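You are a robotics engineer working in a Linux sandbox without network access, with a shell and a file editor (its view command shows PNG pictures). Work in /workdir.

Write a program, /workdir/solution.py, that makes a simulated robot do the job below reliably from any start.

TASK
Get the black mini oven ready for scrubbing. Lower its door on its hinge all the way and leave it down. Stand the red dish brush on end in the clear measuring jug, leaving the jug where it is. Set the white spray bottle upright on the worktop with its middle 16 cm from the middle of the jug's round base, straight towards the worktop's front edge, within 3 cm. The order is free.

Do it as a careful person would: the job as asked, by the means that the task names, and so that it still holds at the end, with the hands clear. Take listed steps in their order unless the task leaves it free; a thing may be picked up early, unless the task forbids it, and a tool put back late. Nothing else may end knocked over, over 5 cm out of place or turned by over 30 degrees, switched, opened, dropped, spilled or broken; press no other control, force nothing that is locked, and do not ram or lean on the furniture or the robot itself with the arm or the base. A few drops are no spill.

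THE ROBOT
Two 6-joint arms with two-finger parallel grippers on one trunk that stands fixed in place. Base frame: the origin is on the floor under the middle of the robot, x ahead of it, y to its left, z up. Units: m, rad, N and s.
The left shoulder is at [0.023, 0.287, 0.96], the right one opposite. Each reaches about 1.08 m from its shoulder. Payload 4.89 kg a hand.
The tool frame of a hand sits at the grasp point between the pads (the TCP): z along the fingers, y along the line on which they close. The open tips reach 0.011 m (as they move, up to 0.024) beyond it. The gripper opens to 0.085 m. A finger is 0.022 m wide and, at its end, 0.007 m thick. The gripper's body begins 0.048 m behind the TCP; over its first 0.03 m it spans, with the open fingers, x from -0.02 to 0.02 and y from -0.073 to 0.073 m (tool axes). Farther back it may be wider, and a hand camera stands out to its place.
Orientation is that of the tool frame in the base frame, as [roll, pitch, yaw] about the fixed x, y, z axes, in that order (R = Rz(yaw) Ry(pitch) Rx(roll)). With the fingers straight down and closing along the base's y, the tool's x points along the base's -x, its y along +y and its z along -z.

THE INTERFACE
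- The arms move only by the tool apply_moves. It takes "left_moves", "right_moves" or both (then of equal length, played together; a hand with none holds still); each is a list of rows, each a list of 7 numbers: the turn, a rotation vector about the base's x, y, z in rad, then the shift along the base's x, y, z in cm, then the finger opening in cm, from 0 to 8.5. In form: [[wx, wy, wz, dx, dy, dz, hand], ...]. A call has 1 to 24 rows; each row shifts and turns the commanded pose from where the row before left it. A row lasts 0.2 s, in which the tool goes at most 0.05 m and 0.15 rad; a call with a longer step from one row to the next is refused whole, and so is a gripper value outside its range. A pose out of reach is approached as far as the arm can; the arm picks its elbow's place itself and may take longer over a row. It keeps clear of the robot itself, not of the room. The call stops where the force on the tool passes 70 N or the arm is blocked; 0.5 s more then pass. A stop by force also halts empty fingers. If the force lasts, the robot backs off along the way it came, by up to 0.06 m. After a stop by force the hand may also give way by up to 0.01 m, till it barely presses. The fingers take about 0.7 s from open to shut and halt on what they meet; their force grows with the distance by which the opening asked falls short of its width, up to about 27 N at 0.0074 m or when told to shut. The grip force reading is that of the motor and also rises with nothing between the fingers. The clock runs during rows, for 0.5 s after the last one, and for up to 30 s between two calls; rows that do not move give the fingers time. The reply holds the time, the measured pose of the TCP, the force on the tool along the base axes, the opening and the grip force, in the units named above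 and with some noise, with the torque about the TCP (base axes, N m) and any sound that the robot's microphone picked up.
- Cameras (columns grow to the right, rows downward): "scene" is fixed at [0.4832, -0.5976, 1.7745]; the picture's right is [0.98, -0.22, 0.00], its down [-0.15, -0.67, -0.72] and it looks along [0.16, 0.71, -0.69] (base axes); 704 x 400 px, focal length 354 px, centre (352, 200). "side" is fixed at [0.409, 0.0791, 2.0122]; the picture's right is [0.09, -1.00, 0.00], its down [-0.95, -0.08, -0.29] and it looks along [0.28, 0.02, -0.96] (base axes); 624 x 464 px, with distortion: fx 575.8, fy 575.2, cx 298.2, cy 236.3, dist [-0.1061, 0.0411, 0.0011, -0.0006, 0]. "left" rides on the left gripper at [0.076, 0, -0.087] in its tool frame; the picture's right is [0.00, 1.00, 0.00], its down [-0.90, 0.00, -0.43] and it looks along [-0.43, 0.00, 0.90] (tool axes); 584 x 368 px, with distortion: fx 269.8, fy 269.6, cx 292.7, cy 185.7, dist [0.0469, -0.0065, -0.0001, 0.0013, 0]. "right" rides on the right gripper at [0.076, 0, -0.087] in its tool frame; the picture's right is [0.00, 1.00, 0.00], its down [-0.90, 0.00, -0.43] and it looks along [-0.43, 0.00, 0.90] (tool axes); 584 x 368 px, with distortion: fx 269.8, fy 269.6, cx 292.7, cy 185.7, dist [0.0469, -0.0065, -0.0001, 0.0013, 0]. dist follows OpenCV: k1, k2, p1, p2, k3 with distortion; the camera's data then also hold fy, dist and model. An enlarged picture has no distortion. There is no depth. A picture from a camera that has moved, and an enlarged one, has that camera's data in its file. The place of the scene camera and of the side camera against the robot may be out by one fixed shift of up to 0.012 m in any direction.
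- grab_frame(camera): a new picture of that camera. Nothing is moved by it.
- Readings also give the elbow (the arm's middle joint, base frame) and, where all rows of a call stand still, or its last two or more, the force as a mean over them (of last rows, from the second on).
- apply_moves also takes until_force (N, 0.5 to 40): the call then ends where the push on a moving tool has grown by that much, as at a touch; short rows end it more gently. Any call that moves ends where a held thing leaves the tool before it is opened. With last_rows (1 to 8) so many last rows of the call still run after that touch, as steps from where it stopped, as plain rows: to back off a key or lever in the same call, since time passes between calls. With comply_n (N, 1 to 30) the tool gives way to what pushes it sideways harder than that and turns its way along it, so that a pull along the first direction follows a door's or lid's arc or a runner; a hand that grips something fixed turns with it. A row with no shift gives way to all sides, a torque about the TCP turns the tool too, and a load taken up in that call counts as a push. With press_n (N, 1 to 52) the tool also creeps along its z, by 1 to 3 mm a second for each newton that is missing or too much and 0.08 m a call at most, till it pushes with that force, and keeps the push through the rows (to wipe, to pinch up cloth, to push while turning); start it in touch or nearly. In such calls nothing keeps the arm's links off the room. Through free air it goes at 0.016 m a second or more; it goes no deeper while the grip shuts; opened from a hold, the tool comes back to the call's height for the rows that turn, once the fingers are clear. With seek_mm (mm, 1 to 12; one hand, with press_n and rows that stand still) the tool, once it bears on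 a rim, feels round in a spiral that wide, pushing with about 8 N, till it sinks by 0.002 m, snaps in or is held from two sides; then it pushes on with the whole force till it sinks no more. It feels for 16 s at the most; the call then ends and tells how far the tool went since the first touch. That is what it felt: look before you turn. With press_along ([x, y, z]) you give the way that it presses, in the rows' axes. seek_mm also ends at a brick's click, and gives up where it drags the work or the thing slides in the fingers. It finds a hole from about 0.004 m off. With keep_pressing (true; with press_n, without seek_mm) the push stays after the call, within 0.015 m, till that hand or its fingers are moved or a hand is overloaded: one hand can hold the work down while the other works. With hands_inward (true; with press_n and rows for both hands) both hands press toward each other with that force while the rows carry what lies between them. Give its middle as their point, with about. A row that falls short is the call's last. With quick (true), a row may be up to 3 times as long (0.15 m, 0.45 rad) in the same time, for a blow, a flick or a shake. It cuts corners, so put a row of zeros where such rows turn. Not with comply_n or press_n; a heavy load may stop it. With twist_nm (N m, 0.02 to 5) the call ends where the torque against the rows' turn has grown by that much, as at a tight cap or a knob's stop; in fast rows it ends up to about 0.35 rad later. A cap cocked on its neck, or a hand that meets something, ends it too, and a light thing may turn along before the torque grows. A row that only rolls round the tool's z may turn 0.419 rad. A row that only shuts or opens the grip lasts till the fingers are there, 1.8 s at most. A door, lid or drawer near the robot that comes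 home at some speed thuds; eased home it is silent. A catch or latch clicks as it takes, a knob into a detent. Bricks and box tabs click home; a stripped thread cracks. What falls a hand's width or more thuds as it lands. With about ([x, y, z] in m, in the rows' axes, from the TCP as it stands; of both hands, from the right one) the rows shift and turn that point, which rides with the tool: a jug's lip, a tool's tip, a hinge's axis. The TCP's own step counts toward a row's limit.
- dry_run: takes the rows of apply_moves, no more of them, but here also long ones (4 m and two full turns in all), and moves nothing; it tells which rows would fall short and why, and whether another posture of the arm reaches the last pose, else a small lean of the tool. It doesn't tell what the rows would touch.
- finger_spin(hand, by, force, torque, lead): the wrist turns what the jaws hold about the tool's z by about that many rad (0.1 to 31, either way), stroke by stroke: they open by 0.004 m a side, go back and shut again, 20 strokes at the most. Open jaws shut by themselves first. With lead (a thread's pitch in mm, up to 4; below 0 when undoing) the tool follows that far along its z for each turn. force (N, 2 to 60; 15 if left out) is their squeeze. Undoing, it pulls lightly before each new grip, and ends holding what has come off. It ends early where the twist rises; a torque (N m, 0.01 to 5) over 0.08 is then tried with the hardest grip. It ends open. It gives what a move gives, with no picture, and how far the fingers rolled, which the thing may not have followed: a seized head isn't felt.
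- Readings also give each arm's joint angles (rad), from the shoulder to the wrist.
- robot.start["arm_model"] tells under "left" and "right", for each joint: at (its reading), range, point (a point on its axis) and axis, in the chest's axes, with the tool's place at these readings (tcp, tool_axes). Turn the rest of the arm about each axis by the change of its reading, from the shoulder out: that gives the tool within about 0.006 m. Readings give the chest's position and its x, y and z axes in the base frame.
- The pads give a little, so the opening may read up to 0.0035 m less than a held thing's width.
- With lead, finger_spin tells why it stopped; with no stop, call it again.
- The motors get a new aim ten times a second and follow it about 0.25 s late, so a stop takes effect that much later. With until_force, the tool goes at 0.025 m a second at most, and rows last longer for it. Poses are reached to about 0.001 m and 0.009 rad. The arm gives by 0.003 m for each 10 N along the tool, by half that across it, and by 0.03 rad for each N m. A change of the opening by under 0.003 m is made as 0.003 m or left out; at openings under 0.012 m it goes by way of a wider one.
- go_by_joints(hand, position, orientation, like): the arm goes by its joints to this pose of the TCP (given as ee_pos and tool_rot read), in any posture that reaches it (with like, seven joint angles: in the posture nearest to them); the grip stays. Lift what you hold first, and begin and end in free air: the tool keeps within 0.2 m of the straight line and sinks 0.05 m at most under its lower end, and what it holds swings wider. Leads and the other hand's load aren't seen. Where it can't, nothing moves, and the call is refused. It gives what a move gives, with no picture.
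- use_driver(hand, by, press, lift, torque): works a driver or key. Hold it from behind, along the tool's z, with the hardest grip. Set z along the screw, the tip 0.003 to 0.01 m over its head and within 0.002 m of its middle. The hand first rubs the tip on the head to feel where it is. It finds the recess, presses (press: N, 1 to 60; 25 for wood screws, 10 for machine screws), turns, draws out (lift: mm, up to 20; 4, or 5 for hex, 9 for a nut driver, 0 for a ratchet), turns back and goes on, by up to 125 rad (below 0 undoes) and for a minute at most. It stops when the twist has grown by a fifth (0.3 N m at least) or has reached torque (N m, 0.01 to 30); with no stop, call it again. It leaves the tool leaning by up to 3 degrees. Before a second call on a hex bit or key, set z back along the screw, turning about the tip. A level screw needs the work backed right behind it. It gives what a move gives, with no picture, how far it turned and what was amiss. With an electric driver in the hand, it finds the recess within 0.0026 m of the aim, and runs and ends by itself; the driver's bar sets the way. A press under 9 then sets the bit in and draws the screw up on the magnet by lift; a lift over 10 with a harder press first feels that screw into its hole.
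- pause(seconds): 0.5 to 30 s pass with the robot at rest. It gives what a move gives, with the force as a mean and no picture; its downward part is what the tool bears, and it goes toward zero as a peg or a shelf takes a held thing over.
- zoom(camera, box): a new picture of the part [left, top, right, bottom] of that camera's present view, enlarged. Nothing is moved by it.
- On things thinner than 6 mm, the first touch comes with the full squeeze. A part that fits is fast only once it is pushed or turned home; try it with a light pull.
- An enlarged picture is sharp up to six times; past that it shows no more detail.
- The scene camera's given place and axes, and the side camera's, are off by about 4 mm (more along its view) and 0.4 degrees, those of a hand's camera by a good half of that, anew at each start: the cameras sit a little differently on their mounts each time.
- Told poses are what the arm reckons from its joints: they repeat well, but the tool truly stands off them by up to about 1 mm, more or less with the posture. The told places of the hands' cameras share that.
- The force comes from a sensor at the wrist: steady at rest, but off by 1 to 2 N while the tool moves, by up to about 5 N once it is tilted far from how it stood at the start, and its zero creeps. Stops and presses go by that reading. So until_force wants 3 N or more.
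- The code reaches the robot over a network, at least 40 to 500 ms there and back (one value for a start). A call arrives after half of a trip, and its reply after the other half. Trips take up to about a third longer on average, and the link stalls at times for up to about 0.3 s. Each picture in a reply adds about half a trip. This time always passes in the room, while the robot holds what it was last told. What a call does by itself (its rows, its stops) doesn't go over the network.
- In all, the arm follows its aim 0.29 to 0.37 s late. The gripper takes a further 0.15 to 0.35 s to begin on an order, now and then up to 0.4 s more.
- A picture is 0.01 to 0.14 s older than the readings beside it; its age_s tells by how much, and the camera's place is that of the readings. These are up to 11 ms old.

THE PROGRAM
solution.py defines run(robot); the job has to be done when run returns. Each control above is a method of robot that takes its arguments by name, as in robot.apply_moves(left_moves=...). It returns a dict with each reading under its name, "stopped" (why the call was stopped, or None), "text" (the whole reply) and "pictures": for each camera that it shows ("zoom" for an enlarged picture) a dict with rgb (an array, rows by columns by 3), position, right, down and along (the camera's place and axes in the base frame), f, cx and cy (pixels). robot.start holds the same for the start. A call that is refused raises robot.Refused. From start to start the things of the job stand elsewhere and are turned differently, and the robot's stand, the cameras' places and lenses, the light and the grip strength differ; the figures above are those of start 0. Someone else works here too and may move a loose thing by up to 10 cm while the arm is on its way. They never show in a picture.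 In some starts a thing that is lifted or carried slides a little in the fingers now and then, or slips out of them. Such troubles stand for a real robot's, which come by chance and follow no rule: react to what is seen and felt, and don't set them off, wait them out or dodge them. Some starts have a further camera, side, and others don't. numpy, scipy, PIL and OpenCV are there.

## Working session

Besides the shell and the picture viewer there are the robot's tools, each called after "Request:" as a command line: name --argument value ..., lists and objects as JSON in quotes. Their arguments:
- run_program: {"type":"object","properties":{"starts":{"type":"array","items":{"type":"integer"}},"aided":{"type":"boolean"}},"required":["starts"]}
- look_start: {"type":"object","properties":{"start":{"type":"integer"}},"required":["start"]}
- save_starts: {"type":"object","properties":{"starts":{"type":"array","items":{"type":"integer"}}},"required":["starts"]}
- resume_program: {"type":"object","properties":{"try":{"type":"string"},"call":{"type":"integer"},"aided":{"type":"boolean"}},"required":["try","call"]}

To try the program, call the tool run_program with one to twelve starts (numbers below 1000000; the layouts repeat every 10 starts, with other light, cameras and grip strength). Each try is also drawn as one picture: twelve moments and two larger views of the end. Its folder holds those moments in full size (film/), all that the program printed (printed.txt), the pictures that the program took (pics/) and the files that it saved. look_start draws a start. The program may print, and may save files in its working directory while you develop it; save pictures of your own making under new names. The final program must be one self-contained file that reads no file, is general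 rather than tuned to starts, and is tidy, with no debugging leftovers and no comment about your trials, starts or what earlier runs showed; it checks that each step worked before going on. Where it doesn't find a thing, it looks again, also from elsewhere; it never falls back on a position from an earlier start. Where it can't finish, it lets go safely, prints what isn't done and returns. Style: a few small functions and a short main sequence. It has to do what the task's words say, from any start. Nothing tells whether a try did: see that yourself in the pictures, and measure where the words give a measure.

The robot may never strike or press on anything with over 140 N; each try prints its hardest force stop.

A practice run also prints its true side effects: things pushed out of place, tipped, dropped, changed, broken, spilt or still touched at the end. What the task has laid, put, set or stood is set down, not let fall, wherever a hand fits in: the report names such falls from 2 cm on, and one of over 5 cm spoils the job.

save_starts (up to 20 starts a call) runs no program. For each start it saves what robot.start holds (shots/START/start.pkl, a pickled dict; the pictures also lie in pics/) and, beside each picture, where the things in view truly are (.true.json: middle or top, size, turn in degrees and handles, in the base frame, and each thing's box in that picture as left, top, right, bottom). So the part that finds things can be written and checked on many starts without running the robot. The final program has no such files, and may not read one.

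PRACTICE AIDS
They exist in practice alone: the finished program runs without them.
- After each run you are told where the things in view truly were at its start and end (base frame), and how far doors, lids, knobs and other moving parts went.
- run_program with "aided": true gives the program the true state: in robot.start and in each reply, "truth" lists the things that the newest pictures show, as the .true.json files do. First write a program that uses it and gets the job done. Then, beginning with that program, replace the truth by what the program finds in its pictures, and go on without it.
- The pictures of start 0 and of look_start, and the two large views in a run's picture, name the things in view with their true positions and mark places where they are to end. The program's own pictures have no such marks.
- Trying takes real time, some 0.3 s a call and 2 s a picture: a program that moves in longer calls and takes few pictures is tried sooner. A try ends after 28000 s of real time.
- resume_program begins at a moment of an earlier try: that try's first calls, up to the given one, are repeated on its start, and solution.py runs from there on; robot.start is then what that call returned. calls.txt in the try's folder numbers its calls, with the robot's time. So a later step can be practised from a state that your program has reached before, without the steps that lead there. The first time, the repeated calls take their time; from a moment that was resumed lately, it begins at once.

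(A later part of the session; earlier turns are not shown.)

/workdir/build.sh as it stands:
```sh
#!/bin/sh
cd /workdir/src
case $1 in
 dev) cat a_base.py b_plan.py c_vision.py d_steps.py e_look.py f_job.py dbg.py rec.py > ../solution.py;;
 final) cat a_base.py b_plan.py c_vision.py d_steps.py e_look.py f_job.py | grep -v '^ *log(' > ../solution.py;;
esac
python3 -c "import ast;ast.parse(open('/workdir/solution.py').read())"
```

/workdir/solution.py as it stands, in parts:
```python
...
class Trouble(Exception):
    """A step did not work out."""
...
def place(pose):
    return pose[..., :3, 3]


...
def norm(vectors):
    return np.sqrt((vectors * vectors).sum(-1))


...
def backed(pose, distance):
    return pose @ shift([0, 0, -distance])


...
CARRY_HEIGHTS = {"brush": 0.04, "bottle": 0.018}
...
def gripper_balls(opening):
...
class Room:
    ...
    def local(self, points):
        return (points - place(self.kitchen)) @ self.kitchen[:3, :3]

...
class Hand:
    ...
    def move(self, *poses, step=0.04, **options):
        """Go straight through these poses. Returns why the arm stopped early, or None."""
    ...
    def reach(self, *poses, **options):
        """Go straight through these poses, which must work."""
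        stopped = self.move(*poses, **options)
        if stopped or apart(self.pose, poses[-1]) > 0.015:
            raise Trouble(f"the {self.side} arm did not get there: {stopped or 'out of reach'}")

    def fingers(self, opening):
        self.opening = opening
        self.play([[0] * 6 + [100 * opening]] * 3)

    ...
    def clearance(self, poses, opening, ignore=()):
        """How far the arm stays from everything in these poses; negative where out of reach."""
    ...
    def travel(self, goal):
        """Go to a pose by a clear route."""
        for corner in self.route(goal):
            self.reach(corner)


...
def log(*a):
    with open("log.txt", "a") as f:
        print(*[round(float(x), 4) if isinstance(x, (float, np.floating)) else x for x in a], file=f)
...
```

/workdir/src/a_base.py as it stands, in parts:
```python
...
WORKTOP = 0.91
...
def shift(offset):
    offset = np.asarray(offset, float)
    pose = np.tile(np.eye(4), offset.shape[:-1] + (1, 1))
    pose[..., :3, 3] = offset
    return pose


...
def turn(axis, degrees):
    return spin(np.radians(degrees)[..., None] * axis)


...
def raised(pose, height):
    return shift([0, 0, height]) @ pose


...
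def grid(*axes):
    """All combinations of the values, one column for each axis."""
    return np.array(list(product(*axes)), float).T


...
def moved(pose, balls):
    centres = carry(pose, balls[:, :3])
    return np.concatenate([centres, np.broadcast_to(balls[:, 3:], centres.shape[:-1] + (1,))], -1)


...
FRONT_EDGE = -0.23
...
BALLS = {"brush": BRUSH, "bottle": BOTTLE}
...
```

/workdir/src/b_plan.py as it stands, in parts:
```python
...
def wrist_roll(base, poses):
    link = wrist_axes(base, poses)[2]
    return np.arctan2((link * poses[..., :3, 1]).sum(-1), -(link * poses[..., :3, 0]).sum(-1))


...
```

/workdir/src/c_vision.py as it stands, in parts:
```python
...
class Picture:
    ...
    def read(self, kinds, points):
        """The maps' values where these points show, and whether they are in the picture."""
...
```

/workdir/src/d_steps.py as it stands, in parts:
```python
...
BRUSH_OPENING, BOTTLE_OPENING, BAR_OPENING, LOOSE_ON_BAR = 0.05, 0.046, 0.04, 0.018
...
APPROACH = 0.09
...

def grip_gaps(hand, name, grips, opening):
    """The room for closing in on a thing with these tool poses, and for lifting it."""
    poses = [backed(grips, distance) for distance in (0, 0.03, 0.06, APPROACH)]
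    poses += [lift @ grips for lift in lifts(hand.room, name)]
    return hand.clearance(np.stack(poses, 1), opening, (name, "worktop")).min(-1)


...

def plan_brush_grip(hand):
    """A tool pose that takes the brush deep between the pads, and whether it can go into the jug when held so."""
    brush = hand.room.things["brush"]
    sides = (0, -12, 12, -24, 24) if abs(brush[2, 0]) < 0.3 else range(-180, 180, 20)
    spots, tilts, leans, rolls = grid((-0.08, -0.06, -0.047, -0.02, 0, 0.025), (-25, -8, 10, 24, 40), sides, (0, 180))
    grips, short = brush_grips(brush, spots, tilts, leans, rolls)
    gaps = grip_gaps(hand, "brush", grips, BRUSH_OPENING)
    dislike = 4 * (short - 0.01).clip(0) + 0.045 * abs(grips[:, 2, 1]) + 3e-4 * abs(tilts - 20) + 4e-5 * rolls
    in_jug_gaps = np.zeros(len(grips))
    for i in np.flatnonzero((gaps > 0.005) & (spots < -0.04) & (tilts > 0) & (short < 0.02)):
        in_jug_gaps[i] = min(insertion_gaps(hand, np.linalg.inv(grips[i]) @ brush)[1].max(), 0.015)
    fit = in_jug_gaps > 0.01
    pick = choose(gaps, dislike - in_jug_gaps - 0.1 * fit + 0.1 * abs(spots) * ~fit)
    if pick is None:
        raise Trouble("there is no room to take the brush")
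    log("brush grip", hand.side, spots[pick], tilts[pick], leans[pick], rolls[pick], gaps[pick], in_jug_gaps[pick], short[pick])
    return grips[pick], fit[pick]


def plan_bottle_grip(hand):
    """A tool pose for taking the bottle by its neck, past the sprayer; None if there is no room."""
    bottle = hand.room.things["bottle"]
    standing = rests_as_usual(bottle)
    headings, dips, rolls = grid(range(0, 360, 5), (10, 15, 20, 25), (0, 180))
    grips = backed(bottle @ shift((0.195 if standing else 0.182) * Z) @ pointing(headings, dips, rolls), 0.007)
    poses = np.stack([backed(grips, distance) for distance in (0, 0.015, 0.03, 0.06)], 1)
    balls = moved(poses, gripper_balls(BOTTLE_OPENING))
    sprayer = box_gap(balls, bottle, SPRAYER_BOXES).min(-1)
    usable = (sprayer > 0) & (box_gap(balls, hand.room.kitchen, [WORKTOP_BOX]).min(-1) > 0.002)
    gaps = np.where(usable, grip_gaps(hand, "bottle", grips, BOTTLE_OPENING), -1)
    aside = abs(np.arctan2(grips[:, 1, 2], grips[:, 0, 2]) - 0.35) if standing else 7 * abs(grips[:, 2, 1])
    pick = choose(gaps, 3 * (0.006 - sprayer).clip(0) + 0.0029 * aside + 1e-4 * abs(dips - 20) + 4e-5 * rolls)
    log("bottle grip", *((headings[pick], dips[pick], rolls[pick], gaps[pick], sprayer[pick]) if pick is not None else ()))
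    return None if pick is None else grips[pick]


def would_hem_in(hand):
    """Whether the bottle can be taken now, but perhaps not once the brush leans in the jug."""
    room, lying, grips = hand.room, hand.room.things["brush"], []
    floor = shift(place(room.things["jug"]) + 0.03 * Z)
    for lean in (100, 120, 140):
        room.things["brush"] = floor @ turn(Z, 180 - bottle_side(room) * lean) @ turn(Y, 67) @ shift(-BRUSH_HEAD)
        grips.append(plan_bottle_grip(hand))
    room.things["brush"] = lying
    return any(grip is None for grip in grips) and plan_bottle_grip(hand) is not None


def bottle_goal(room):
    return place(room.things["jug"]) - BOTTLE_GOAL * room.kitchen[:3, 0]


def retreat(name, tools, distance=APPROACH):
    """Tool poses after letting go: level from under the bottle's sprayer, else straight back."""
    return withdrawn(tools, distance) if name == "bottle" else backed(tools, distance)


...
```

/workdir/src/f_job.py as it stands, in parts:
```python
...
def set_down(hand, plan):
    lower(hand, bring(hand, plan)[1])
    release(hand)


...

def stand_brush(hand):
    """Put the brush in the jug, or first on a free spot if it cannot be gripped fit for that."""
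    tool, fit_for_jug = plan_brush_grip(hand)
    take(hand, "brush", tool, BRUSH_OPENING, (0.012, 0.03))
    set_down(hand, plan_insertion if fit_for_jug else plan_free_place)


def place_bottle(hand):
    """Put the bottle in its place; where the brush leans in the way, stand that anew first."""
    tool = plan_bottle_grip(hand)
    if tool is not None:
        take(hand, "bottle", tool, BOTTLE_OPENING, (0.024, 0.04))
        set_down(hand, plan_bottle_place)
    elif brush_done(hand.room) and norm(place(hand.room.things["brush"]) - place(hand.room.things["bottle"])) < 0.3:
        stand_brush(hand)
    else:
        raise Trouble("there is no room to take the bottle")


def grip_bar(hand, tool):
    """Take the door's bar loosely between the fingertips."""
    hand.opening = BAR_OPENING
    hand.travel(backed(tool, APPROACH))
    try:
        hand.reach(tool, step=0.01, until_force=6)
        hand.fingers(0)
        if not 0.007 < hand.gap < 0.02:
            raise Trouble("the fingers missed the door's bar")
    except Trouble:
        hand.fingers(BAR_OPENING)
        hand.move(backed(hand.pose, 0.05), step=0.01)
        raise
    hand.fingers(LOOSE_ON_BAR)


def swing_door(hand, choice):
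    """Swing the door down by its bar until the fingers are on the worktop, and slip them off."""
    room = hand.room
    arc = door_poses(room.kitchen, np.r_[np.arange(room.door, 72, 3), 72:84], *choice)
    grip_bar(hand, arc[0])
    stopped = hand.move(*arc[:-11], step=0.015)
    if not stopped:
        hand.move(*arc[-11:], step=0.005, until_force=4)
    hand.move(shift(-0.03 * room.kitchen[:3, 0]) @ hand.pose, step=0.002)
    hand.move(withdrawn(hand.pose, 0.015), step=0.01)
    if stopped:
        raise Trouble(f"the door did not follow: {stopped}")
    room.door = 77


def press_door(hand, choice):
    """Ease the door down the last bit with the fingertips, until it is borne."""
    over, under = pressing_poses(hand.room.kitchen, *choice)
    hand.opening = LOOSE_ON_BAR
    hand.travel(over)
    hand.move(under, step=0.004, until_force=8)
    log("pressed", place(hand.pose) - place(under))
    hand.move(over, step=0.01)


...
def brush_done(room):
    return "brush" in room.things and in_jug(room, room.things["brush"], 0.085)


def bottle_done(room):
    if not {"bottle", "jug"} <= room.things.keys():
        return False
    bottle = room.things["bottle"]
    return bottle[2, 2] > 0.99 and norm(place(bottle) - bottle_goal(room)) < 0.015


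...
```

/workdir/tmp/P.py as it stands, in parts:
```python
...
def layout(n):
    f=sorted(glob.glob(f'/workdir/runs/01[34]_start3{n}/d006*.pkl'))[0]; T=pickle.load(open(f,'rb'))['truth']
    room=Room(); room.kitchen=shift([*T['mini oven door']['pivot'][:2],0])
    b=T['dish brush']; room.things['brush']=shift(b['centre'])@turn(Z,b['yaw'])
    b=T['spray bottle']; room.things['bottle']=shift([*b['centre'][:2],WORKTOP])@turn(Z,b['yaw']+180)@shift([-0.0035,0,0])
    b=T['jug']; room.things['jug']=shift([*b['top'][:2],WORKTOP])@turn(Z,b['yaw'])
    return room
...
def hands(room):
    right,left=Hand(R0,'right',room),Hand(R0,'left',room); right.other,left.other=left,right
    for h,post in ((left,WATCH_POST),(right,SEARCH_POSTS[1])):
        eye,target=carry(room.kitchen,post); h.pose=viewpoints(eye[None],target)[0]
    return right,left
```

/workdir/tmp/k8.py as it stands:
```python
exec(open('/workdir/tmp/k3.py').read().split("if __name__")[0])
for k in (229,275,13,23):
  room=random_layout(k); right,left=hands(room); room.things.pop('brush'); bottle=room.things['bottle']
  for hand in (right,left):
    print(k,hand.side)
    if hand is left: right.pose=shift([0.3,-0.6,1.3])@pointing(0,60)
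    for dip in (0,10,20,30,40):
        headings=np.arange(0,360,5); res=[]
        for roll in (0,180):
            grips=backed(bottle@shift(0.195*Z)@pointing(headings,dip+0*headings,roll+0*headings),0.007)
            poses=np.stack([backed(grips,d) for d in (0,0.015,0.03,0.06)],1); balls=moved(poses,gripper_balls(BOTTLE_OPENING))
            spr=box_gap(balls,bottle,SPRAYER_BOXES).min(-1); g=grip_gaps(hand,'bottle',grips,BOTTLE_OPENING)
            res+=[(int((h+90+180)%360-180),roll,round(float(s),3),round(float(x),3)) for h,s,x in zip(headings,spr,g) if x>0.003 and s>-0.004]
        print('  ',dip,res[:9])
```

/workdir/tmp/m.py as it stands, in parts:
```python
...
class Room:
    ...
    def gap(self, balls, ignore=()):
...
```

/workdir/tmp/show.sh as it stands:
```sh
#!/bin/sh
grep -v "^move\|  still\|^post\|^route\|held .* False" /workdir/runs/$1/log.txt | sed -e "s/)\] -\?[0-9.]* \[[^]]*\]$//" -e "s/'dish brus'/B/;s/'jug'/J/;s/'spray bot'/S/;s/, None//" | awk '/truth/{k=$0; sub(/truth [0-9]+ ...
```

```bash
cd /workdir && python3 - <<'E'
def sub(f,a,b):
    s=open(f).read()
    assert s.count(a)==1,(f,a,s.count(a))
    open(f,'w').write(s.replace(a,b))
d='src/d_steps.py'
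s=open(d).read()
print(s[s.index('def plan_brush_grip'):s.index('def plan_bottle_grip')])
print(open('src/f_job.py').read()[:4200])
E
grep -n 'BRUSH_OPENING\|BOTTLE_OPENING' src/[a-f]_*.py
```

```text
def plan_brush_grip(hand):
    """A tool pose that takes the brush deep between the pads, and whether it can go into the jug when held so."""
    brush = hand.room.things["brush"]
    sides = (0, -12, 12, -24, 24) if abs(brush[2, 0]) < 0.3 else range(-180, 180, 20)
    spots, tilts, leans, rolls = grid((-0.08, -0.06, -0.047, -0.02, 0, 0.025), (-25, -8, 10, 24, 40), sides, (0, 180))
    grips, short = brush_grips(brush, spots, tilts, leans, rolls)
    gaps = grip_gaps(hand, "brush", grips, BRUSH_OPENING)
    dislike = 4 * (short - 0.01).clip(0) + 0.045 * abs(grips[:, 2, 1]) + 3e-4 * abs(tilts - 20) + 4e-5 * rolls
    in_jug_gaps = np.zeros(len(grips))
    for i in np.flatnonzero((gaps > 0.005) & (spots < -0.04) & (tilts > 0) & (short < 0.02)):
        in_jug_gaps[i] = min(insertion_gaps(hand, np.linalg.inv(grips[i]) @ brush)[1].max(), 0.015)
    fit = in_jug_gaps > 0.01
    pick = choose(gaps, dislike - in_jug_gaps - 0.1 * fit + 0.1 * abs(spots) * ~fit)
    if pick is None:
        raise Trouble("there is no room to take the brush")
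    log("brush grip", hand.side, spots[pick], tilts[pick], leans[pick], rolls[pick], gaps[pick], in_jug_gaps[pick], short[pick])
    return grips[pick], fit[pick]





# ---------------------------------------------------------------- handling things

def walk(hand, goal):
    """Follow a clear route in short legs, looking after each; returns whether nothing came between."""
    care = {"until_force": 5} if hand.held == "bottle" else {}
    for corner in hand.route(goal):
        legs = int(apart(hand.pose, corner, 0.12) / 0.16) + 1
        for pose in between(hand.pose, corner, np.arange(1, legs + 1) / legs):
            stopped = hand.move(pose, step=0.025, **care)
            if anything_shifted(hand) or stopped or apart(hand.pose, pose) > 0.015:
                return False
    return True


def close_in(hand, name, tool):
    """Go the last stretch to a thing, correcting the aim from close by."""
    room = hand.room
    for distance in (0.04, 0):
        last = room.things[name]
        pose, found, covered = fit_resting([snap(hand.other), snap(hand)], room, name, last)
        log("  near", name, found / covered, covered, place(pose), heading_of(pose), "change", apart(pose, last, 0.05))
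        aim = pose @ np.linalg.inv(last) @ tool
        if found < 0.2 * covered or apart(aim, tool, 0.02) > 0.025:
            raise Trouble(f"the {name} is no longer where it was")
        tool = aim if rests_as_usual(pose) else shift((place(aim) - place(tool)) * [1, 1, 0]) @ tool
        room.things[name] = pose
        hand.reach(backed(tool, distance), step=0.012, until_force=6)


def take(hand, name, tool, opening, widths):
    """Grip a thing with this pose of the tool and lift it free."""
    hand.opening = opening
    if not walk(hand, backed(tool, APPROACH)):
        raise Trouble(f"something changed on the way to the {name}")
    start = hand.pose
    try:
        close_in(hand, name, tool)
        hand.fingers(0)
        if not widths[0] < hand.gap < widths[1]:
            raise Trouble(f"the fingers missed the {name}")
    except Trouble:
        hand.fingers(opening)
        hand.move(start, step=0.012, until_force=6)
        raise
    way = lifts(hand.room, name) @ hand.pose
    hand.held, hand.grip = name, np.linalg.inv(hand.pose) @ hand.room.things.pop(name)
    hand.move(*way, step=0.006)


def bring(hand, plan):
    """Carry the held thing to the first pose of a plan, planning anew when something shifts."""
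    anything_shifted(hand)
    for _ in range(10):
        if "jug" in hand.room.things:
            watch_jug(hand.other)
        way = plan(hand)
        if apart(hand.pose, way[0]) < 0.012:
            return way
        walk(hand, way[0])
    raise Trouble(f"the {hand.held} does not stay put in the fingers")


def lower(hand, tool):
    """Go down to about this pose of the tool: until the bottle is felt to stand, or the light brush is just down."""
    heavy = hand.held == "bottle"
    touched = hand.move(tool, raised(tool, -0.02 if heavy else -0.004), step=0.004, until_force=4)
    log("floor", place(hand.pose) - place(tool))
    hand.check_grip()
    if (heavy and not touched) or apart(hand.pose, tool) > 0.02:
        raise Trouble(f"the {hand.held} did not come to rest where it should")


def release(hand):
    """Open the fingers and draw them away without dragging the thing along."""
    name = hand.held
    hand.room.things[name], hand.held = hand.pose @ hand.grip, None
    if name == "brush":
        hand.fingers(BRUSH_OPENING)
        hand.reach(raised(hand.pose, 0.012), step=0.01)
    hand.fingers(RELEASE_OPENINGS[name])
    hand.reach(retreat(name, hand.pose, 0.07), step=0.01, until_force=4)


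def set_down(hand, plan):
    lower(hand, bring(hand, plan)[1])
    release(hand)


def attempt(step, hand, *arguments):
    """Do a step; if it does not work out, say so and go on."""
    try:
        step(hand, *arguments)
    except (Trouble, hand.robot.Refused) as trouble:
        log("TROUBLE", trouble)
        print(f"{step.__name__}: {trouble}")


def let_go(hand):
    """Put down what is still in the hand: on a free spot, else right where it is."""
    stays = hand.held == "brush" and in_jug(hand.room, hand.pose @ hand.grip, 0.07)
    if hand.loaded() and not stays:
        attempt(set_down, hand, plan_free_place)
    if hand.loaded():
        hand.move(raised(han
src/d_steps.py:5:BRUSH_OPENING, BOTTLE_OPENING, BAR_OPENING, LOOSE_ON_BAR = 0.05, 0.046, 0.04, 0.018
src/d_steps.py:94:    gaps = grip_gaps(hand, "brush", grips, BRUSH_OPENING)
src/d_steps.py:114:    balls = moved(poses, gripper_balls(BOTTLE_OPENING))
src/d_steps.py:117:    gaps = np.where(usable, grip_gaps(hand, "bottle", grips, BOTTLE_OPENING), -1)
src/d_steps.py:174:        spare = np.minimum(spare, 3 * hand.clearance(way, BRUSH_OPENING, ("worktop",)).min(-1))
src/f_job.py:80:        hand.fingers(BRUSH_OPENING)
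src/f_job.py:116:    take(hand, "brush", tool, BRUSH_OPENING, (0.012, 0.03))
src/f_job.py:124:        take(hand, "bottle", tool, BOTTLE_OPENING, (0.024, 0.04))
```

```bash
cd /workdir && python3 - <<'E'
def sub(f,a,b,n=1):
    s=open(f).read()
    assert s.count(a)==n,(f,a,s.count(a))
    open(f,'w').write(s.replace(a,b))
d='src/d_steps.py'; f='src/f_job.py'
sub(d,'''BRUSH_OPENING, BOTTLE_OPENING, BAR_OPENING, LOOSE_ON_BAR = 0.05, 0.046, 0.04, 0.018
RELEASE_OPENINGS = {"brush": 0.085, "bottle": 0.06}
''','''OPENINGS = {"brush": 0.05, "bottle": 0.046, "bar": 0.04}
GRIP_WIDTHS = {"brush": (0.012, 0.03), "bottle": (0.024, 0.04), "bar": (0.007, 0.02)}
RELEASE_OPENINGS = {"brush": 0.085, "bottle": 0.06, "bar": 0.018}
''')
sub(d,'''def grip_gaps(hand, name, grips, opening):''','''def grip_gaps(hand, name, grips):''')
sub(d,'''hand.clearance(np.stack(poses, 1), opening, (name, "worktop"))''','''hand.clearance(np.stack(poses, 1), OPENINGS[name], (name, "worktop"))''')
sub(d,'grip_gaps(hand, "brush", grips, BRUSH_OPENING)','grip_gaps(hand, "brush", grips)')
sub(d,'grip_gaps(hand, "bottle", grips, BOTTLE_OPENING)','grip_gaps(hand, "bottle", grips)')
sub(d,'gripper_balls(BOTTLE_OPENING)','gripper_balls(OPENINGS["bottle"])')
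sub(d,'hand.clearance(way, BRUSH_OPENING,','hand.clearance(way, OPENINGS["brush"],')
sub(d,'''    """A tool pose that takes the brush deep between the pads, and whether it can go into the jug when held so."""''',
      '''    """A tool pose that takes the brush deep between the pads, or None; and whether it can go into the jug so."""''')
sub(d,'''    if pick is None:
        raise Trouble("there is no room to take the brush")
    log("brush grip", hand.side, spots[pick], tilts[pick], leans[pick], rolls[pick], gaps[pick], in_jug_gaps[pick], short[pick])
    return grips[pick], fit[pick]
''','''    log("brush grip", hand.side, *(() if pick is None else (spots[pick], tilts[pick], leans[pick], rolls[pick], gaps[pick], in_jug_gaps[pick], short[pick])))
    return (None, False) if pick is None else (grips[pick], fit[pick])
''')
sub(d,'''    room, lying, grips = hand.room, hand.room.things["brush"], []
''','''    room, lying, grips = hand.room, hand.room.things["brush"], []
    if "bottle" not in room.things or plan_bottle_grip(hand) is None:
        return False
''')
sub(d,'''    return any(grip is None for grip in grips) and plan_bottle_grip(hand) is not None
''','''    return any(grip is None for grip in grips)


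def side_by_side(room):
    """Whether the brush and the bottle are near enough to be in each other's way."""
    things = room.things
    return {"brush", "bottle"} <= things.keys() and norm(place(things["brush"]) - place(things["bottle"])) < 0.3
''')
sub(f,'''def take(hand, name, tool, opening, widths):
    """Grip a thing with this pose of the tool and lift it free."""
    hand.opening = opening
    if not walk''','''def close_on(hand, name):
    """Shut the fingers and check by their gap that they have what they should."""
    hand.fingers(0)
    if not GRIP_WIDTHS[name][0] < hand.gap < GRIP_WIDTHS[name][1]:
        raise Trouble(f"the fingers missed the {name}")


def take(hand, name, tool):
    """Grip a thing with this pose of the tool and lift it free."""
    if tool is None:
        raise Trouble(f"there is no room to take the {name}")
    hand.opening = OPENINGS[name]
    if not walk''')
sub(f,'''        hand.fingers(0)
        if not widths[0] < hand.gap < widths[1]:
            raise Trouble(f"the fingers missed the {name}")
    except Trouble:
        hand.fingers(opening)
''','''        close_on(hand, name)
    except Trouble:
        hand.fingers(OPENINGS[name])
''')
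sub(f,'hand.fingers(BRUSH_OPENING)','hand.fingers(OPENINGS[name])')
s=open(f).read()
a=s.index('def stand_brush'); b=s.index('def swing_door')
s=s[:a]+'''def stand_brush(hand):
    """Put the brush in the jug. Where need be, first set the bottle aside, or the brush for a better grip."""
    room = hand.room
    tool, fit_for_jug = plan_brush_grip(hand)
    crowded = side_by_side(room) if tool is None else not bottle_done(room) and would_hem_in(hand)
    log("crowded", crowded)
    if crowded:
        take(hand, "bottle", plan_bottle_grip(hand))
        set_down(hand, plan_free_place)
    else:
        take(hand, "brush", tool)
        set_down(hand, plan_insertion if fit_for_jug else plan_free_place)


def place_bottle(hand):
    """Put the bottle in its place; where the brush leans in the way, stand that anew first."""
    tool = plan_bottle_grip(hand)
    if tool is None and brush_done(hand.room) and side_by_side(hand.room):
        stand_brush(hand)
    else:
        take(hand, "bottle", tool)
        set_down(hand, plan_bottle_place)


def grip_bar(hand, tool):
    """Take the door's bar loosely between the fingertips."""
    hand.opening = OPENINGS["bar"]
    hand.travel(backed(tool, APPROACH))
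    try:
        hand.reach(tool, step=0.01, until_force=6)
        close_on(hand, "bar")
    except Trouble:
        hand.fingers(OPENINGS["bar"])
        hand.move(backed(hand.pose, 0.05), step=0.01)
        raise
    hand.fingers(RELEASE_OPENINGS["bar"])


'''+s[b:]
s=s.replace('hand.opening = LOOSE_ON_BAR','hand.opening = RELEASE_OPENINGS["bar"]')
open(f,'w').write(s)
E
grep -n 'BRUSH_OPENING\|BOTTLE_OPENING\|BAR_OPENING\|LOOSE_ON' src/[a-f]_*.py; sed -i 's/BOTTLE_OPENING/OPENINGS["bottle"]/g; s/BRUSH_OPENING/OPENINGS["brush"]/g' tmp/k3.py tmp/k6.py tmp/k8.py
./build.sh dev && cat >> solution.py <<'E'
_w = would_hem_in
def would_hem_in(hand):
    log("hem really", _w(hand))
    return hand.room.local(place(hand.room.things["bottle"]))[0] > 0.08
E
```

```text
(no output)
```

Request:
run_program --starts '[83]' --aided true

```text
start 83: the program ran to its end; ended at 313 s after 193 calls; force stops 0; side effects: none; picture: runs/026_start83/film.png
truly, at the start (base frame, m): mini oven door middle [0.827, 0.309, 1.053], turned to -0.0 degrees (shut 0.0, open 88.0); dish brush middle [0.851, -0.103, 0.93], turned 140.0 degrees; jug top [0.93, -0.328, 0.914], turned -90.0 degrees; spray bottle middle [1.024, -0.141, 1.045], turned -90.0 degrees
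truly, at the end (base frame, m): mini oven door middle [0.707, 0.309, 0.948], turned to 82.7 degrees (shut 0.0, open 88.0); dish brush middle [0.915, -0.363, 1.027], turned 43.0 degrees; jug top [0.93, -0.328, 0.914], turned -90.0 degrees; spray bottle middle [0.769, -0.325, 1.045], turned -96.0 degrees; right red kitchen unit worktop top [0.908, 0.272, 0.91], turned -90.0 degrees; spray bottle trigger middle [0.773, -0.288, 1.135], turned to -0.0 degrees (shut 0.0, open 20.0); mini oven temperature dial middle [0.813, 0.088, 1.102], turned to 0.0 degrees (shut 0.0, open 270.0); mini oven timer dial middle [0.813, 0.088, 1.004], turned to 0.0 degrees (shut 0.0, open 270.0); measuring jug middle [0.93, -0.343, 0.982], turned -90.0 degrees
truly, parts that move: mini oven door turns from 0 (shut) to 88 (open) degrees: -0 at the start, -0 to 82.7 on the way, 82.7 at the end; mini oven temperature dial turns from 0 (shut) to 270 (open) degrees: 0 at the start, 0 to 0 on the way, 0 at the end; mini oven timer dial turns from 0 (shut) to 270 (open) degrees: 0 at the start, 0 to 0 on the way, 0 at the end; spray bottle trigger turns from 0 (shut) to 20 (open) degrees: -0 at the start, -0 to -0 on the way, -0 at the end; top right red kitchen unit drawer slides from 0 (shut) to 475 (open) mm: 0 at the start, 0 to 0 on the way, 0 at the end; second right red kitchen unit drawer slides from 0 (shut) to 475 (open) mm: 0 at the start, 0 to 0 on the way, 0 at the end
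```

```bash
cd /workdir && tmp/show.sh 026_start83 | grep -v "jug still\|search" | cut -c1-150
```

```text
  truth 2 [(B, [0.851, -0.103, 0.93], 140.0, 0), (J, [0.93, -0.328, 0.914], -90.0), (S, [1.024, -0.141, 1.045], -90.0, 0
DUE ['stand_brush', 'place_bottle', 'lower_door']
brush grip right -0.047 10.0 -12.0 0.0 0.0327 0.015 0.0174
bottle grip 320.0 25.0 180.0 0.0397 0.0048
bottle grip 320.0 25.0 180.0 0.0374 0.0048
bottle grip 320.0 20.0 180.0 0.0103 0.0056
bottle grip 310.0 10.0 180.0 0.012 0.0012
hem really False
crowded True
bottle grip 320.0 25.0 180.0 0.0397 0.0048
  near bottle 0.7242 0.019 [ 1.024 -0.142  0.91 ] 90.0871 change 0.0014
  near bottle 0.7053 0.0181 [ 1.025 -0.142  0.91 ] 90.3041 change 0.001
  truth 26 [(B, [0.851, -0.103, 0.93], 140.0, 0), (J, [0.93, -0.328, 0.914], -90.0), (S, [1.025, -0.14, 1.063], -95.0, 1
set down [0.685 0.071 0.91 ] 89.9956 0.0659
  truth 29 [(B, [0.851, -0.103, 0.93], 140.0, 0), (J, [0.93, -0.328, 0.914], -90.0), (S, [0.925, -0.167, 1.111], -89.0, 1
  truth 31 [(B, [0.851, -0.103, 0.93], 140.0, 0), (J, [0.93, -0.328, 0.914], -90.0), (S, [0.817, -0.182, 1.087], -90.0, 1
  truth 33 [(B, [0.851, -0.103, 0.93], 140.0, 0), (J, [0.93, -0.328, 0.914], -90.0), (S, [0.708, -0.197, 1.063], -91.0, 1
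  truth 35 [(B, [0.851, -0.103, 0.93], 140.0, 0), (J, [0.93, -0.328, 0.914], -90.0), (S, [0.697, -0.062, 1.064], -93.0, 1
  truth 37 [(B, [0.851, -0.103, 0.93], 140.0, 0), (J, [0.93, -0.328, 0.914], -90.0), (S, [0.684, 0.073, 1.063], -96.0, 1
set down [0.685 0.071 0.91 ] 89.9956 0.0659
floor [ 0. -0.  0.]
  truth 39 [(B, [0.851, -0.103, 0.93], 140.0, 0), (J, [0.93, -0.328, 0.914], -90.0), (S, [0.683, 0.072, 1.045], -96.0, 0
DUE ['stand_brush', 'place_bottle', 'lower_door']
brush grip right -0.047 10.0 -12.0 0.0 0.032 0.015 0.0174
bottle grip 325.0 20.0 0.0 0.0795 0.0077
bottle grip 325.0 20.0 0.0 0.0795 0.0077
bottle grip 325.0 20.0 0.0 0.0795 0.0077
bottle grip 325.0 20.0 0.0 0.0795 0.0077
hem really False
crowded False
  near brush 0.8947 0.0202 [ 0.854 -0.103  0.93 ] 139.5326 change 0.0014
  near brush 0.9158 0.0237 [ 0.854 -0.103  0.93 ] 139.5103 change 0.001
  truth 55 [(B, [0.851, -0.103, 0.969], 141.0, 0), (J, [0.93, -0.328, 0.914], -90.0), (S, [0.683, 0.072, 1.045], -96.0, 0
insertion 17 0.0163
  truth 58 [(B, [0.818, -0.097, 0.971], 147.0, 3), (J, [0.93, -0.328, 0.914], -90.0), (S, [0.683, 0.072, 1.045], -96.0, 0
  truth 60 [(B, [0.824, -0.143, 1.023], 152.0, 20), (J, [0.93, -0.328, 0.914], -90.0), (S, [0.683, 0.072, 1.045], -96.0, 0
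  truth 62 [(B, [0.837, -0.189, 1.078], 153.0, 44), (J, [0.93, -0.328, 0.914], -90.0), (S, [0.683, 0.072, 1.045], -96.0, 0
  truth 64 [(B, [0.854, -0.234, 1.139], 149.0, 66), (J, [0.93, -0.328, 0.914], -90.0), (S, [0.683, 0.072, 1.045], -96.0, 0
  truth 66 [(B, [0.875, -0.279, 1.207], 105.0, 88), (J, [0.93, -0.328, 0.914], -90.0), (S, [0.683, 0.072, 1.045], -96.0, 0
  truth 68 [(B, [0.947, -0.343, 1.205], 102.0, 88), (J, [0.93, -0.328, 0.914], -90.0), (S, [0.683, 0.072, 1.045], -96.0, 0
insertion 17 0.0163
floor [ 0.    -0.     0.004]
  truth 70 [(B, [0.915, -0.363, 1.027], 43.0, 110), (J, [0.93, -0.328, 0.914], -90.0), (S, [0.683, 0.072, 1.045], -96.0, 0
DUE ['place_bottle', 'lower_door']
bottle grip 325.0 20.0 0.0 0.079 0.0077
  near bottle 0.7974 0.0197 [0.685 0.072 0.91 ] 83.5842 change 0.0024
  near bottle 0.8703 0.0197 [0.684 0.071 0.91 ] 83.4278 change 0.0009
  truth 86 [(B, [0.915, -0.363, 1.027], 43.0, 110), (J, [0.93, -0.328, 0.914], -90.0), (S, [0.682, 0.072, 1.063], -96.0, 0
set down [ 0.771 -0.326  0.91 ] 83.4278 0.04
  truth 89 [(B, [0.915, -0.363, 1.027], 43.0, 110), (J, [0.93, -0.328, 0.914], -90.0), (S, [0.712, -0.06, 1.064], -96.0, 0
  truth 91 [(B, [0.915, -0.363, 1.027], 43.0, 110), (J, [0.93, -0.328, 0.914], -90.0), (S, [0.74, -0.192, 1.062], -96.0, 0
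  truth 93 [(B, [0.915, -0.363, 1.027], 43.0, 110), (J, [0.93, -0.328, 0.914], -90.0), (S, [0.769, -0.324, 1.062], -96.0, 0
set down [ 0.771 -0.326  0.91 ] 82.9121 0.04
floor [-0. -0. -0.]
  truth 95 [(B, [0.915, -0.363, 1.027], 43.0, 110), (J, [0.93, -0.328, 0.914], -90.0), (S, [0.769, -0.325, 1.045], -96.0, 0
DUE ['lower_door']
door plan left [ 0.  0. 90.] 0.0134
pressed [0.    0.001 0.009]
DUE []
```

Request:
run_program --starts '[84,85,86,89]' --aided true

```text
start 84: the program ran to its end; ended at 610 s after 434 calls; force stops 0; side effects: none; picture: runs/027_start84/film.png
truly, at the start (base frame, m): mini oven door middle [0.727, 0.359, 1.053], turned to -0.0 degrees (shut 0.0, open 88.0); dish brush middle [0.625, 0.151, 0.93], turned 147.0 degrees; jug top [0.889, -0.156, 0.914], turned -90.0 degrees; spray bottle middle [0.919, 0.035, 1.045], turned -90.0 degrees; mini oven temperature dial middle [0.713, 0.138, 1.102], turned to 0.0 degrees (shut 0.0, open 270.0)
truly, at the end (base frame, m): mini oven door middle [0.607, 0.359, 0.951], turned to 81.0 degrees (shut 0.0, open 88.0); dish brush middle [0.625, 0.151, 0.93], turned 147.0 degrees; jug top [0.889, -0.156, 0.914], turned -90.0 degrees; spray bottle middle [0.728, -0.157, 1.045], turned -39.0 degrees; right red kitchen unit worktop top [0.808, 0.322, 0.91], turned -90.0 degrees; spray bottle trigger middle [0.699, -0.134, 1.135], turned to -0.0 degrees (shut 0.0, open 20.0); mini oven temperature dial middle [0.713, 0.138, 1.102], turned to 0.0 degrees (shut 0.0, open 270.0); mini oven timer dial middle [0.713, 0.138, 1.004], turned to 0.0 degrees (shut 0.0, open 270.0)
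truly, parts that move: mini oven door turns from 0 (shut) to 88 (open) degrees: -0 at the start, -0 to 81 on the way, 81 at the end; mini oven temperature dial turns from 0 (shut) to 270 (open) degrees: 0 at the start, 0 to 0 on the way, 0 at the end; mini oven timer dial turns from 0 (shut) to 270 (open) degrees: 0 at the start, 0 to 0 on the way, 0 at the end; spray bottle trigger turns from 0 (shut) to 20 (open) degrees: -0 at the start, -0 to -0 on the way, -0 at the end; top right red kitchen unit drawer slides from 0 (shut) to 475 (open) mm: 0 at the start, 0 to 0 on the way, 0 at the end; right red kitchen unit cupboard door turns from 0 (shut) to 94 (open) degrees: 0 at the start, 0 to 0 on the way, 0 at the end
not done: the brush does not stand in the jug

start 85: the program ran to its end; ended at 354 s after 220 calls; force stops 0; side effects: none; picture: runs/027_start85/film.png
truly, at the start (base frame, m): mini oven door middle [0.727, 0.359, 1.053], turned to -0.0 degrees (shut 0.0, open 88.0); dish brush middle [0.681, -0.042, 0.93], turned -167.0 degrees; jug top [0.808, -0.187, 0.914], turned -90.0 degrees; spray bottle middle [0.925, -0.158, 1.045], turned -90.0 degrees; mini oven temperature dial middle [0.713, 0.138, 1.102], turned to 0.0 degrees (shut 0.0, open 270.0)
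truly, at the end (base frame, m): mini oven door middle [0.607, 0.359, 0.948], turned to 82.7 degrees (shut 0.0, open 88.0); dish brush middle [0.784, -0.202, 1.023], turned 24.0 degrees; jug top [0.808, -0.187, 0.914], turned -90.0 degrees; spray bottle middle [0.646, -0.187, 1.045], turned -80.0 degrees; right red kitchen unit worktop top [0.808, 0.322, 0.91], turned -90.0 degrees; spray bottle trigger middle [0.64, -0.151, 1.135], turned to -0.0 degrees (shut 0.0, open 20.0); mini oven temperature dial middle [0.713, 0.138, 1.102], turned to 0.0 degrees (shut 0.0, open 270.0); mini oven timer dial middle [0.713, 0.138, 1.004], turned to 0.0 degrees (shut 0.0, open 270.0); measuring jug middle [0.808, -0.202, 0.982], turned -90.0 degrees
truly, parts that move: mini oven door turns from 0 (shut) to 88 (open) degrees: -0 at the start, -0 to 82.7 on the way, 82.7 at the end; mini oven temperature dial turns from 0 (shut) to 270 (open) degrees: 0 at the start, 0 to 0 on the way, 0 at the end; mini oven timer dial turns from 0 (shut) to 270 (open) degrees: 0 at the start, 0 to 0 on the way, 0 at the end; spray bottle trigger turns from 0 (shut) to 20 (open) degrees: -0 at the start, -0 to -0 on the way, -0 at the end; top right red kitchen unit drawer slides from 0 (shut) to 475 (open) mm: 0 at the start, 0 to 0 on the way, 0 at the end; right red kitchen unit cupboard door turns from 0 (shut) to 94 (open) degrees: 0 at the start, 0 to 0 on the way, 0 at the end
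stand_brush: the brush slipped out

start 86: the program ran to its end; ended at 277 s after 179 calls; force stops 0; side effects: none; picture: runs/027_start86/film.png
truly, at the start (base frame, m): mini oven door middle [0.777, 0.409, 1.053], turned to -0.0 degrees (shut 0.0, open 88.0); dish brush middle [0.756, -0.118, 0.93], turned -126.0 degrees; jug top [0.933, -0.128, 0.914], turned -90.0 degrees; spray bottle middle [0.976, 0.085, 1.045], turned -90.0 degrees
truly, at the end (base frame, m): mini oven door middle [0.657, 0.409, 0.948], turned to 82.7 degrees (shut 0.0, open 88.0); dish brush middle [0.932, -0.167, 1.028], turned 71.0 degrees; jug top [0.933, -0.128, 0.914], turned -90.0 degrees; spray bottle middle [0.771, -0.126, 1.045], turned -86.0 degrees; right red kitchen unit worktop top [0.858, 0.372, 0.91], turned -90.0 degrees; spray bottle trigger middle [0.769, -0.09, 1.135], turned to -0.0 degrees (shut 0.0, open 20.0); mini oven temperature dial middle [0.763, 0.188, 1.102], turned to 0.0 degrees (shut 0.0, open 270.0); mini oven timer dial middle [0.763, 0.188, 1.004], turned to 0.0 degrees (shut 0.0, open 270.0)
truly, parts that move: mini oven door turns from 0 (shut) to 88 (open) degrees: -0 at the start, -0 to 82.7 on the way, 82.7 at the end; mini oven temperature dial turns from 0 (shut) to 270 (open) degrees: 0 at the start, 0 to 0 on the way, 0 at the end; mini oven timer dial turns from 0 (shut) to 270 (open) degrees: 0 at the start, 0 to 0 on the way, 0 at the end; spray bottle trigger turns from 0 (shut) to 20 (open) degrees: -0 at the start, -0 to -0 on the way, -0 at the end; top right red kitchen unit drawer slides from 0 (shut) to 475 (open) mm: 0 at the start, 0 to 0 on the way, 0 at the end; second right red kitchen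 unit drawer slides from 0 (shut) to 475 (open) mm: 0 at the start, 0 to 0 on the way, 0 at the end; right red kitchen unit cupboard door turns from 0 (shut) to 94 (open) degrees: 0 at the start, 0 to 0 on the way, 0 at the end

start 89: the program ran to its end; ended at 322 s after 187 calls; force stops 0; side effects: none; picture: runs/027_start89/film.png
truly, at the start (base frame, m): mini oven door middle [0.827, 0.259, 1.053], turned to -0.0 degrees (shut 0.0, open 88.0); dish brush middle [0.729, -0.039, 0.93], turned 65.0 degrees; jug top [0.968, -0.313, 0.914], turned -90.0 degrees; spray bottle middle [1.027, -0.123, 1.045], turned -90.0 degrees
truly, at the end (base frame, m): mini oven door middle [0.707, 0.259, 0.948], turned to 82.7 degrees (shut 0.0, open 88.0); dish brush middle [0.97, -0.353, 1.029], turned 79.0 degrees; jug top [0.968, -0.313, 0.914], turned -90.0 degrees; spray bottle middle [0.803, -0.308, 1.045], turned -90.0 degrees; right red kitchen unit worktop top [0.908, 0.222, 0.91], turned -90.0 degrees; spray bottle trigger middle [0.804, -0.272, 1.135], turned to -0.0 degrees (shut 0.0, open 20.0); mini oven temperature dial middle [0.813, 0.038, 1.102], turned to 0.0 degrees (shut 0.0, open 270.0); mini oven timer dial middle [0.813, 0.038, 1.004], turned to 0.0 degrees (shut 0.0, open 270.0)
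truly, parts that move: mini oven door turns from 0 (shut) to 88 (open) degrees: -0 at the start, -0 to 82.7 on the way, 82.7 at the end; mini oven temperature dial turns from 0 (shut) to 270 (open) degrees: 0 at the start, 0 to 0 on the way, 0 at the end; mini oven timer dial turns from 0 (shut) to 270 (open) degrees: 0 at the start, 0 to 0 on the way, 0 at the end; spray bottle trigger turns from 0 (shut) to 20 (open) degrees: -0 at the start, -0 to -0 on the way, -0 at the end; top right red kitchen unit drawer slides from 0 (shut) to 475 (open) mm: 0 at the start, 0 to 0 on the way, 0 at the end
```

```bash
cd /workdir && grep -v "^move\|  still\|held .* False\|truth" runs/027_start84/log.txt | cut -c1-170 | head -50
```

```text
  search oven [0.725 0.321 0.   ] 0.0165 0.614
post right (-0.29, -0.34, 1.37) [0. 0. 0.]
post left (-0.33, 0.04, 1.36) [0. 0. 0.]
  search oven [0.724 0.321 0.   ] -0.0482 0.7274
post right (-0.29, -0.34, 1.37) [0. 0. 0.]
post left (-0.36, -0.02, 1.36) [0. 0. 0.]
post right (-0.29, -0.64, 1.37) [0. 0. 0.]
  search bottle [0.917 0.035 0.91 ] yaw 90.9053 up 1.0 share 0.833 found 0.0213 [ 1.     0.33   0.496 -0.044 -0.02  -0.034]
  search brush [0.626 0.152 0.93 ] yaw 146.7897 up 1.0 share 0.8537 found 0.0196 [1.    0.535 0.978 0.766 0.868 0.673]
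  search jug [ 0.888 -0.154  0.91 ] -90.0 0.8965 1.3933
DUE ['stand_brush', 'place_bottle', 'lower_door']
brush grip right 0.025 -8.0 0.0 0.0 0.0379 0.0 0.0
bottle grip 325.0 20.0 180.0 0.0324 0.0077
bottle grip 325.0 20.0 180.0 0.0324 0.0077
bottle grip 325.0 20.0 180.0 0.0313 0.0077
bottle grip 315.0 15.0 0.0 0.0288 0.0033
hem really False
crowded True
bottle grip 325.0 20.0 180.0 0.0324 0.0077
route right gap 0.0491 cost 0.8774 1 [ 0.52  -0.275  1.308  0.529 -0.264  1.308  0.762 -0.084  1.191  0.866 -0.04   1.138]
  near bottle 0.6537 0.013 [0.919 0.034 0.91 ] 89.6713 change 0.0035
  near bottle 0.6473 0.0121 [0.919 0.034 0.91 ] 90.2726 change 0.0008
  jug still [1.] [0.848]
set down [0.584 0.071 0.91 ] 149.9518 0.0545
route right gap 0.012 cost 0.8782 1 [ 0.916  0.029  1.125  0.844 -0.009  1.125  0.679  0.007  1.124  0.587  0.064  1.125]
  jug still [0.389] []
set down [0.584 0.071 0.91 ] 149.9518 0.0545
floor [ 0.001 -0.001 -0.   ]
post right (-0.29, -0.34, 1.37) [0. 0. 0.]
route right gap 0.0372 cost 0.517 1 [ 0.617  0.     1.108  0.604 -0.031  1.126  0.559 -0.06   1.211  0.527 -0.031  1.303]
post left (-0.36, -0.02, 1.36) [0. 0. 0.]
post right (-0.29, -0.64, 1.37) [0. 0. 0.]
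  search bottle [0.587 0.067 0.91 ] yaw 151.1906 up 1.0 share 0.6596 found 0.017 [0.992 1.    0.045 0.026 0.043 0.051 0.99 ]
  search brush [0.627 0.152 0.93 ] yaw 146.8218 up 1.0 share 0.8343 found 0.0134 [0.986 0.516 0.647 0.968 0.689 0.614 1.   ]
  search jug [ 0.887 -0.153  0.91 ] -90.0 0.8029 1.4956
DUE ['stand_brush', 'place_bottle', 'lower_door']
brush grip right
crowded True
bottle grip 325.0 20.0 0.0 0.0638 0.0077
  near bottle 0.7842 0.0139 [0.585 0.07  0.91 ] 151.1236 change 0.0036
  near bottle 0.8172 0.013 [0.585 0.066 0.91 ] 148.4867 change 0.0068
  jug still [0.444] []
set down [0.584 0.071 0.91 ] 149.9518 0.0545
floor [ 0.    -0.001 -0.   ]
post right (-0.29, -0.34, 1.37) [0. 0. 0.]
route right gap 0.0406 cost 0.556 1 [ 0.616  0.     1.108  0.582 -0.017  1.168  0.554 -0.026  1.24   0.527 -0.031  1.303]
post left (-0.36, -0.02, 1.36) [0. 0. 0.]
post right (-0.29, -0.64, 1.37) [0. 0. 0.]
  search bottle [0.585 0.069 0.91 ] yaw 151.377 up 1.0 share 0.6566 found 0.0169 [1.    0.085 0.045 0.03  0.054 0.049 0.998]
  search brush [0.627 0.152 0.93 ] yaw 146.7596 up 1.0 share 0.8301 found 0.0135 [0.997 0.504 0.639 0.603 0.617 0.671 1.   ]
```

```bash
cd /workdir && cat tmp/V.py; ls runs/027_start84/*.pkl | head -12
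```

```text
import sys; sys.path.insert(0,'/workdir/tmp')
from data import *
import os
exec(''.join(open('/workdir/src/'+f).read() for f in ('a_base.py','b_plan.py','params.py','c_vision.py','d_steps.py','e_look.py') if os.path.exists('/workdir/src/'+f)))
np.set_printoptions(precision=4, suppress=True, linewidth=200)
LOG=[]
def log(*a): LOG.append(' '.join(str(round(float(x),3) if isinstance(x,(float,np.floating)) else np.round(x,3) if isinstance(x,np.ndarray) else x) for x in a))
def room_of(d):
    room=Room(); room.kitchen=shift([*d['truth']['mini oven door']['pivot'][:2],0]); room.door=d['truth']['mini oven door']['now']; return room
def true_pose(d,name):
    T=d['truth']
    if name=='brush': b=T['dish brush']; return shift(b['centre'])@turn(Z,b['yaw'])
    if name=='bottle': b=T['spray bottle']; return shift([*b['centre'][:2],b['centre'][2]-0.135])@turn(Z,b['yaw']+180)@shift([-0.0035,0,0])
    b=T['jug']; return shift([*b['top'][:2],WORKTOP])@turn(Z,b['yaw'])
BASE={'left':np.array([0.023,0.287,0.96]),'right':np.array([0.023,-0.287,0.96])}
def arm_of(d,side):
    h=d['hands'][side]; u,l,_=arm_balls(BASE[side],h['pose']); return np.vstack([u,l,moved(h['pose'],gripper_balls(h['gap']))])
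def bottle_of(d):
    P={**d.get('things',{}),**{h['held']:h['pose']@h['grip'] for h in d['hands'].values() if h.get('held')}}
    return moved(P['bottle'],BOTTLE) if 'bottle' in P else BOTTLE[:0]
def pic(d):
    h=d['hands'][d['side']]; f=gripper_balls(h['gap']); f=f[f[:,3]<0.015]*[1,1,1,1.25]
    return Picture(d['cam'],room_of(d).kitchen,np.vstack([arm_of(d,'left' if d['side']=='right' else 'right'),moved(h["pose"],f)]),bottle_of(d))
def und(d):
    c=d['cam']; K=np.array([[c['f'],0,c['cx']],[0,c.get('fy',c['f']),c['cy']],[0,0,1]]); return cv2.undistort(c['rgb'][:,:,::-1].copy(),K,np.array(c.get('dist',[0]*5),float))
def uv(p,P):
    q=(P-p.eye)@p.matrix.T; return q[...,:2]/np.maximum(q[...,2:],0.01)
def dots(im,p,P,col,s=1,r=1):
    for u,v in uv(p,P).reshape(-1,2):
        if abs(u)<3000 and abs(v)<3000: cv2.circle(im,(int((u+0.5)*s),int((v+0.5)*s)),r,col,-1)
def draw_outline(im,p,pose,o,s=1):
    P=carry(pose,o[:,:3]); right=unit(np.cross(P-p.eye,o[:,3:6]@pose[:3,:3].T))
    dots(im,p,P+o[:,[6]]*right,(0,0,255),s); dots(im,p,P+o[:,[7]]*right,(0,200,0),s)
def draw_skin(im,p,pose,name,room,s=1):
    pa=unhidden(p,room,name,pose); P=carry(pose,pa[:,:3]); w=((p.eye-P)*(pa[:,3:6]@pose[:3,:3].T)).sum(-1); dots(im,p,P[w>0],(0,255,0),s,1 if s>1 else 0)
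runs/027_start84/d001_left_findkitchen.pkl
runs/027_start84/d002_right_findkitchen.pkl
runs/027_start84/d003_left_findkitchen.pkl
runs/027_start84/d004_right_survey.pkl
runs/027_start84/d005_left_survey.pkl
runs/027_start84/d006_right_survey.pkl
runs/027_start84/d007_left_anythingshifted.pkl
runs/027_start84/d008_right_anythingshifted.pkl
runs/027_start84/d009_left_anythingshifted.pkl
runs/027_start84/d010_right_anythingshifted.pkl
runs/027_start84/d011_left_anythingshifted.pkl
runs/027_start84/d012_right_anythingshifted.pkl
```

```bash
cd /workdir && cat > tmp/k9.py <<'E'
exec(open('/workdir/tmp/k3.py').read().split("if __name__")[0])
room=layout(4); right,left=hands(room); tool=plan_bottle_grip(right)
right.held='bottle'; right.grip=np.linalg.inv(tool)@room.things.pop('bottle'); right.pose=raised(tool,0.018); right.opening=0; right.gap=0.03
hand=right
xs, ys, turns = grid(np.arange(-0.14, 0.2, 0.05), np.arange(-0.8, -0.2, 0.05), range(0, 360, 30))
poses = room.kitchen @ shift(np.stack([xs, ys, 0 * xs+WORKTOP], -1)) @ turn(Z, turns)
balls = moved(poses, BALLS[hand.held])
spare = np.minimum(room.gap(balls, ("worktop",)), room.local(balls[..., :3])[..., 0].min(-1) - FRONT_EDGE + 0.03)
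tools = poses @ np.linalg.inv(hand.grip)
way = np.stack([raised(tools, CARRY_HEIGHTS[hand.held]), tools, retreat(hand.held, tools)], 1)
gaps=hand.clearance(way, 0.06, ("worktop",)).min(-1)
rolled = abs(wrist_roll(hand.base, tools) - wrist_roll(hand.base, hand.pose)) > 3
print(wrist_roll(hand.base,hand.pose))
for i in np.flatnonzero((gaps>0.02)&(spare>0.05)&(xs<0))[:400]:
    if not rolled[i]: print(xs[i].round(2),ys[i].round(2),turns[i],spare[i].round(3),gaps[i].round(3),wrist_roll(hand.base,tools[i]).round(2),end=' | ')
print(); print(((gaps>0.02)&(spare>0.08)&rolled).sum())
E
python3 tmp/k9.py | cut -c1-3000
```

```text
2.8096379583110624
-0.14 -0.25 150.0 0.052 0.061 1.0 | 
0
```

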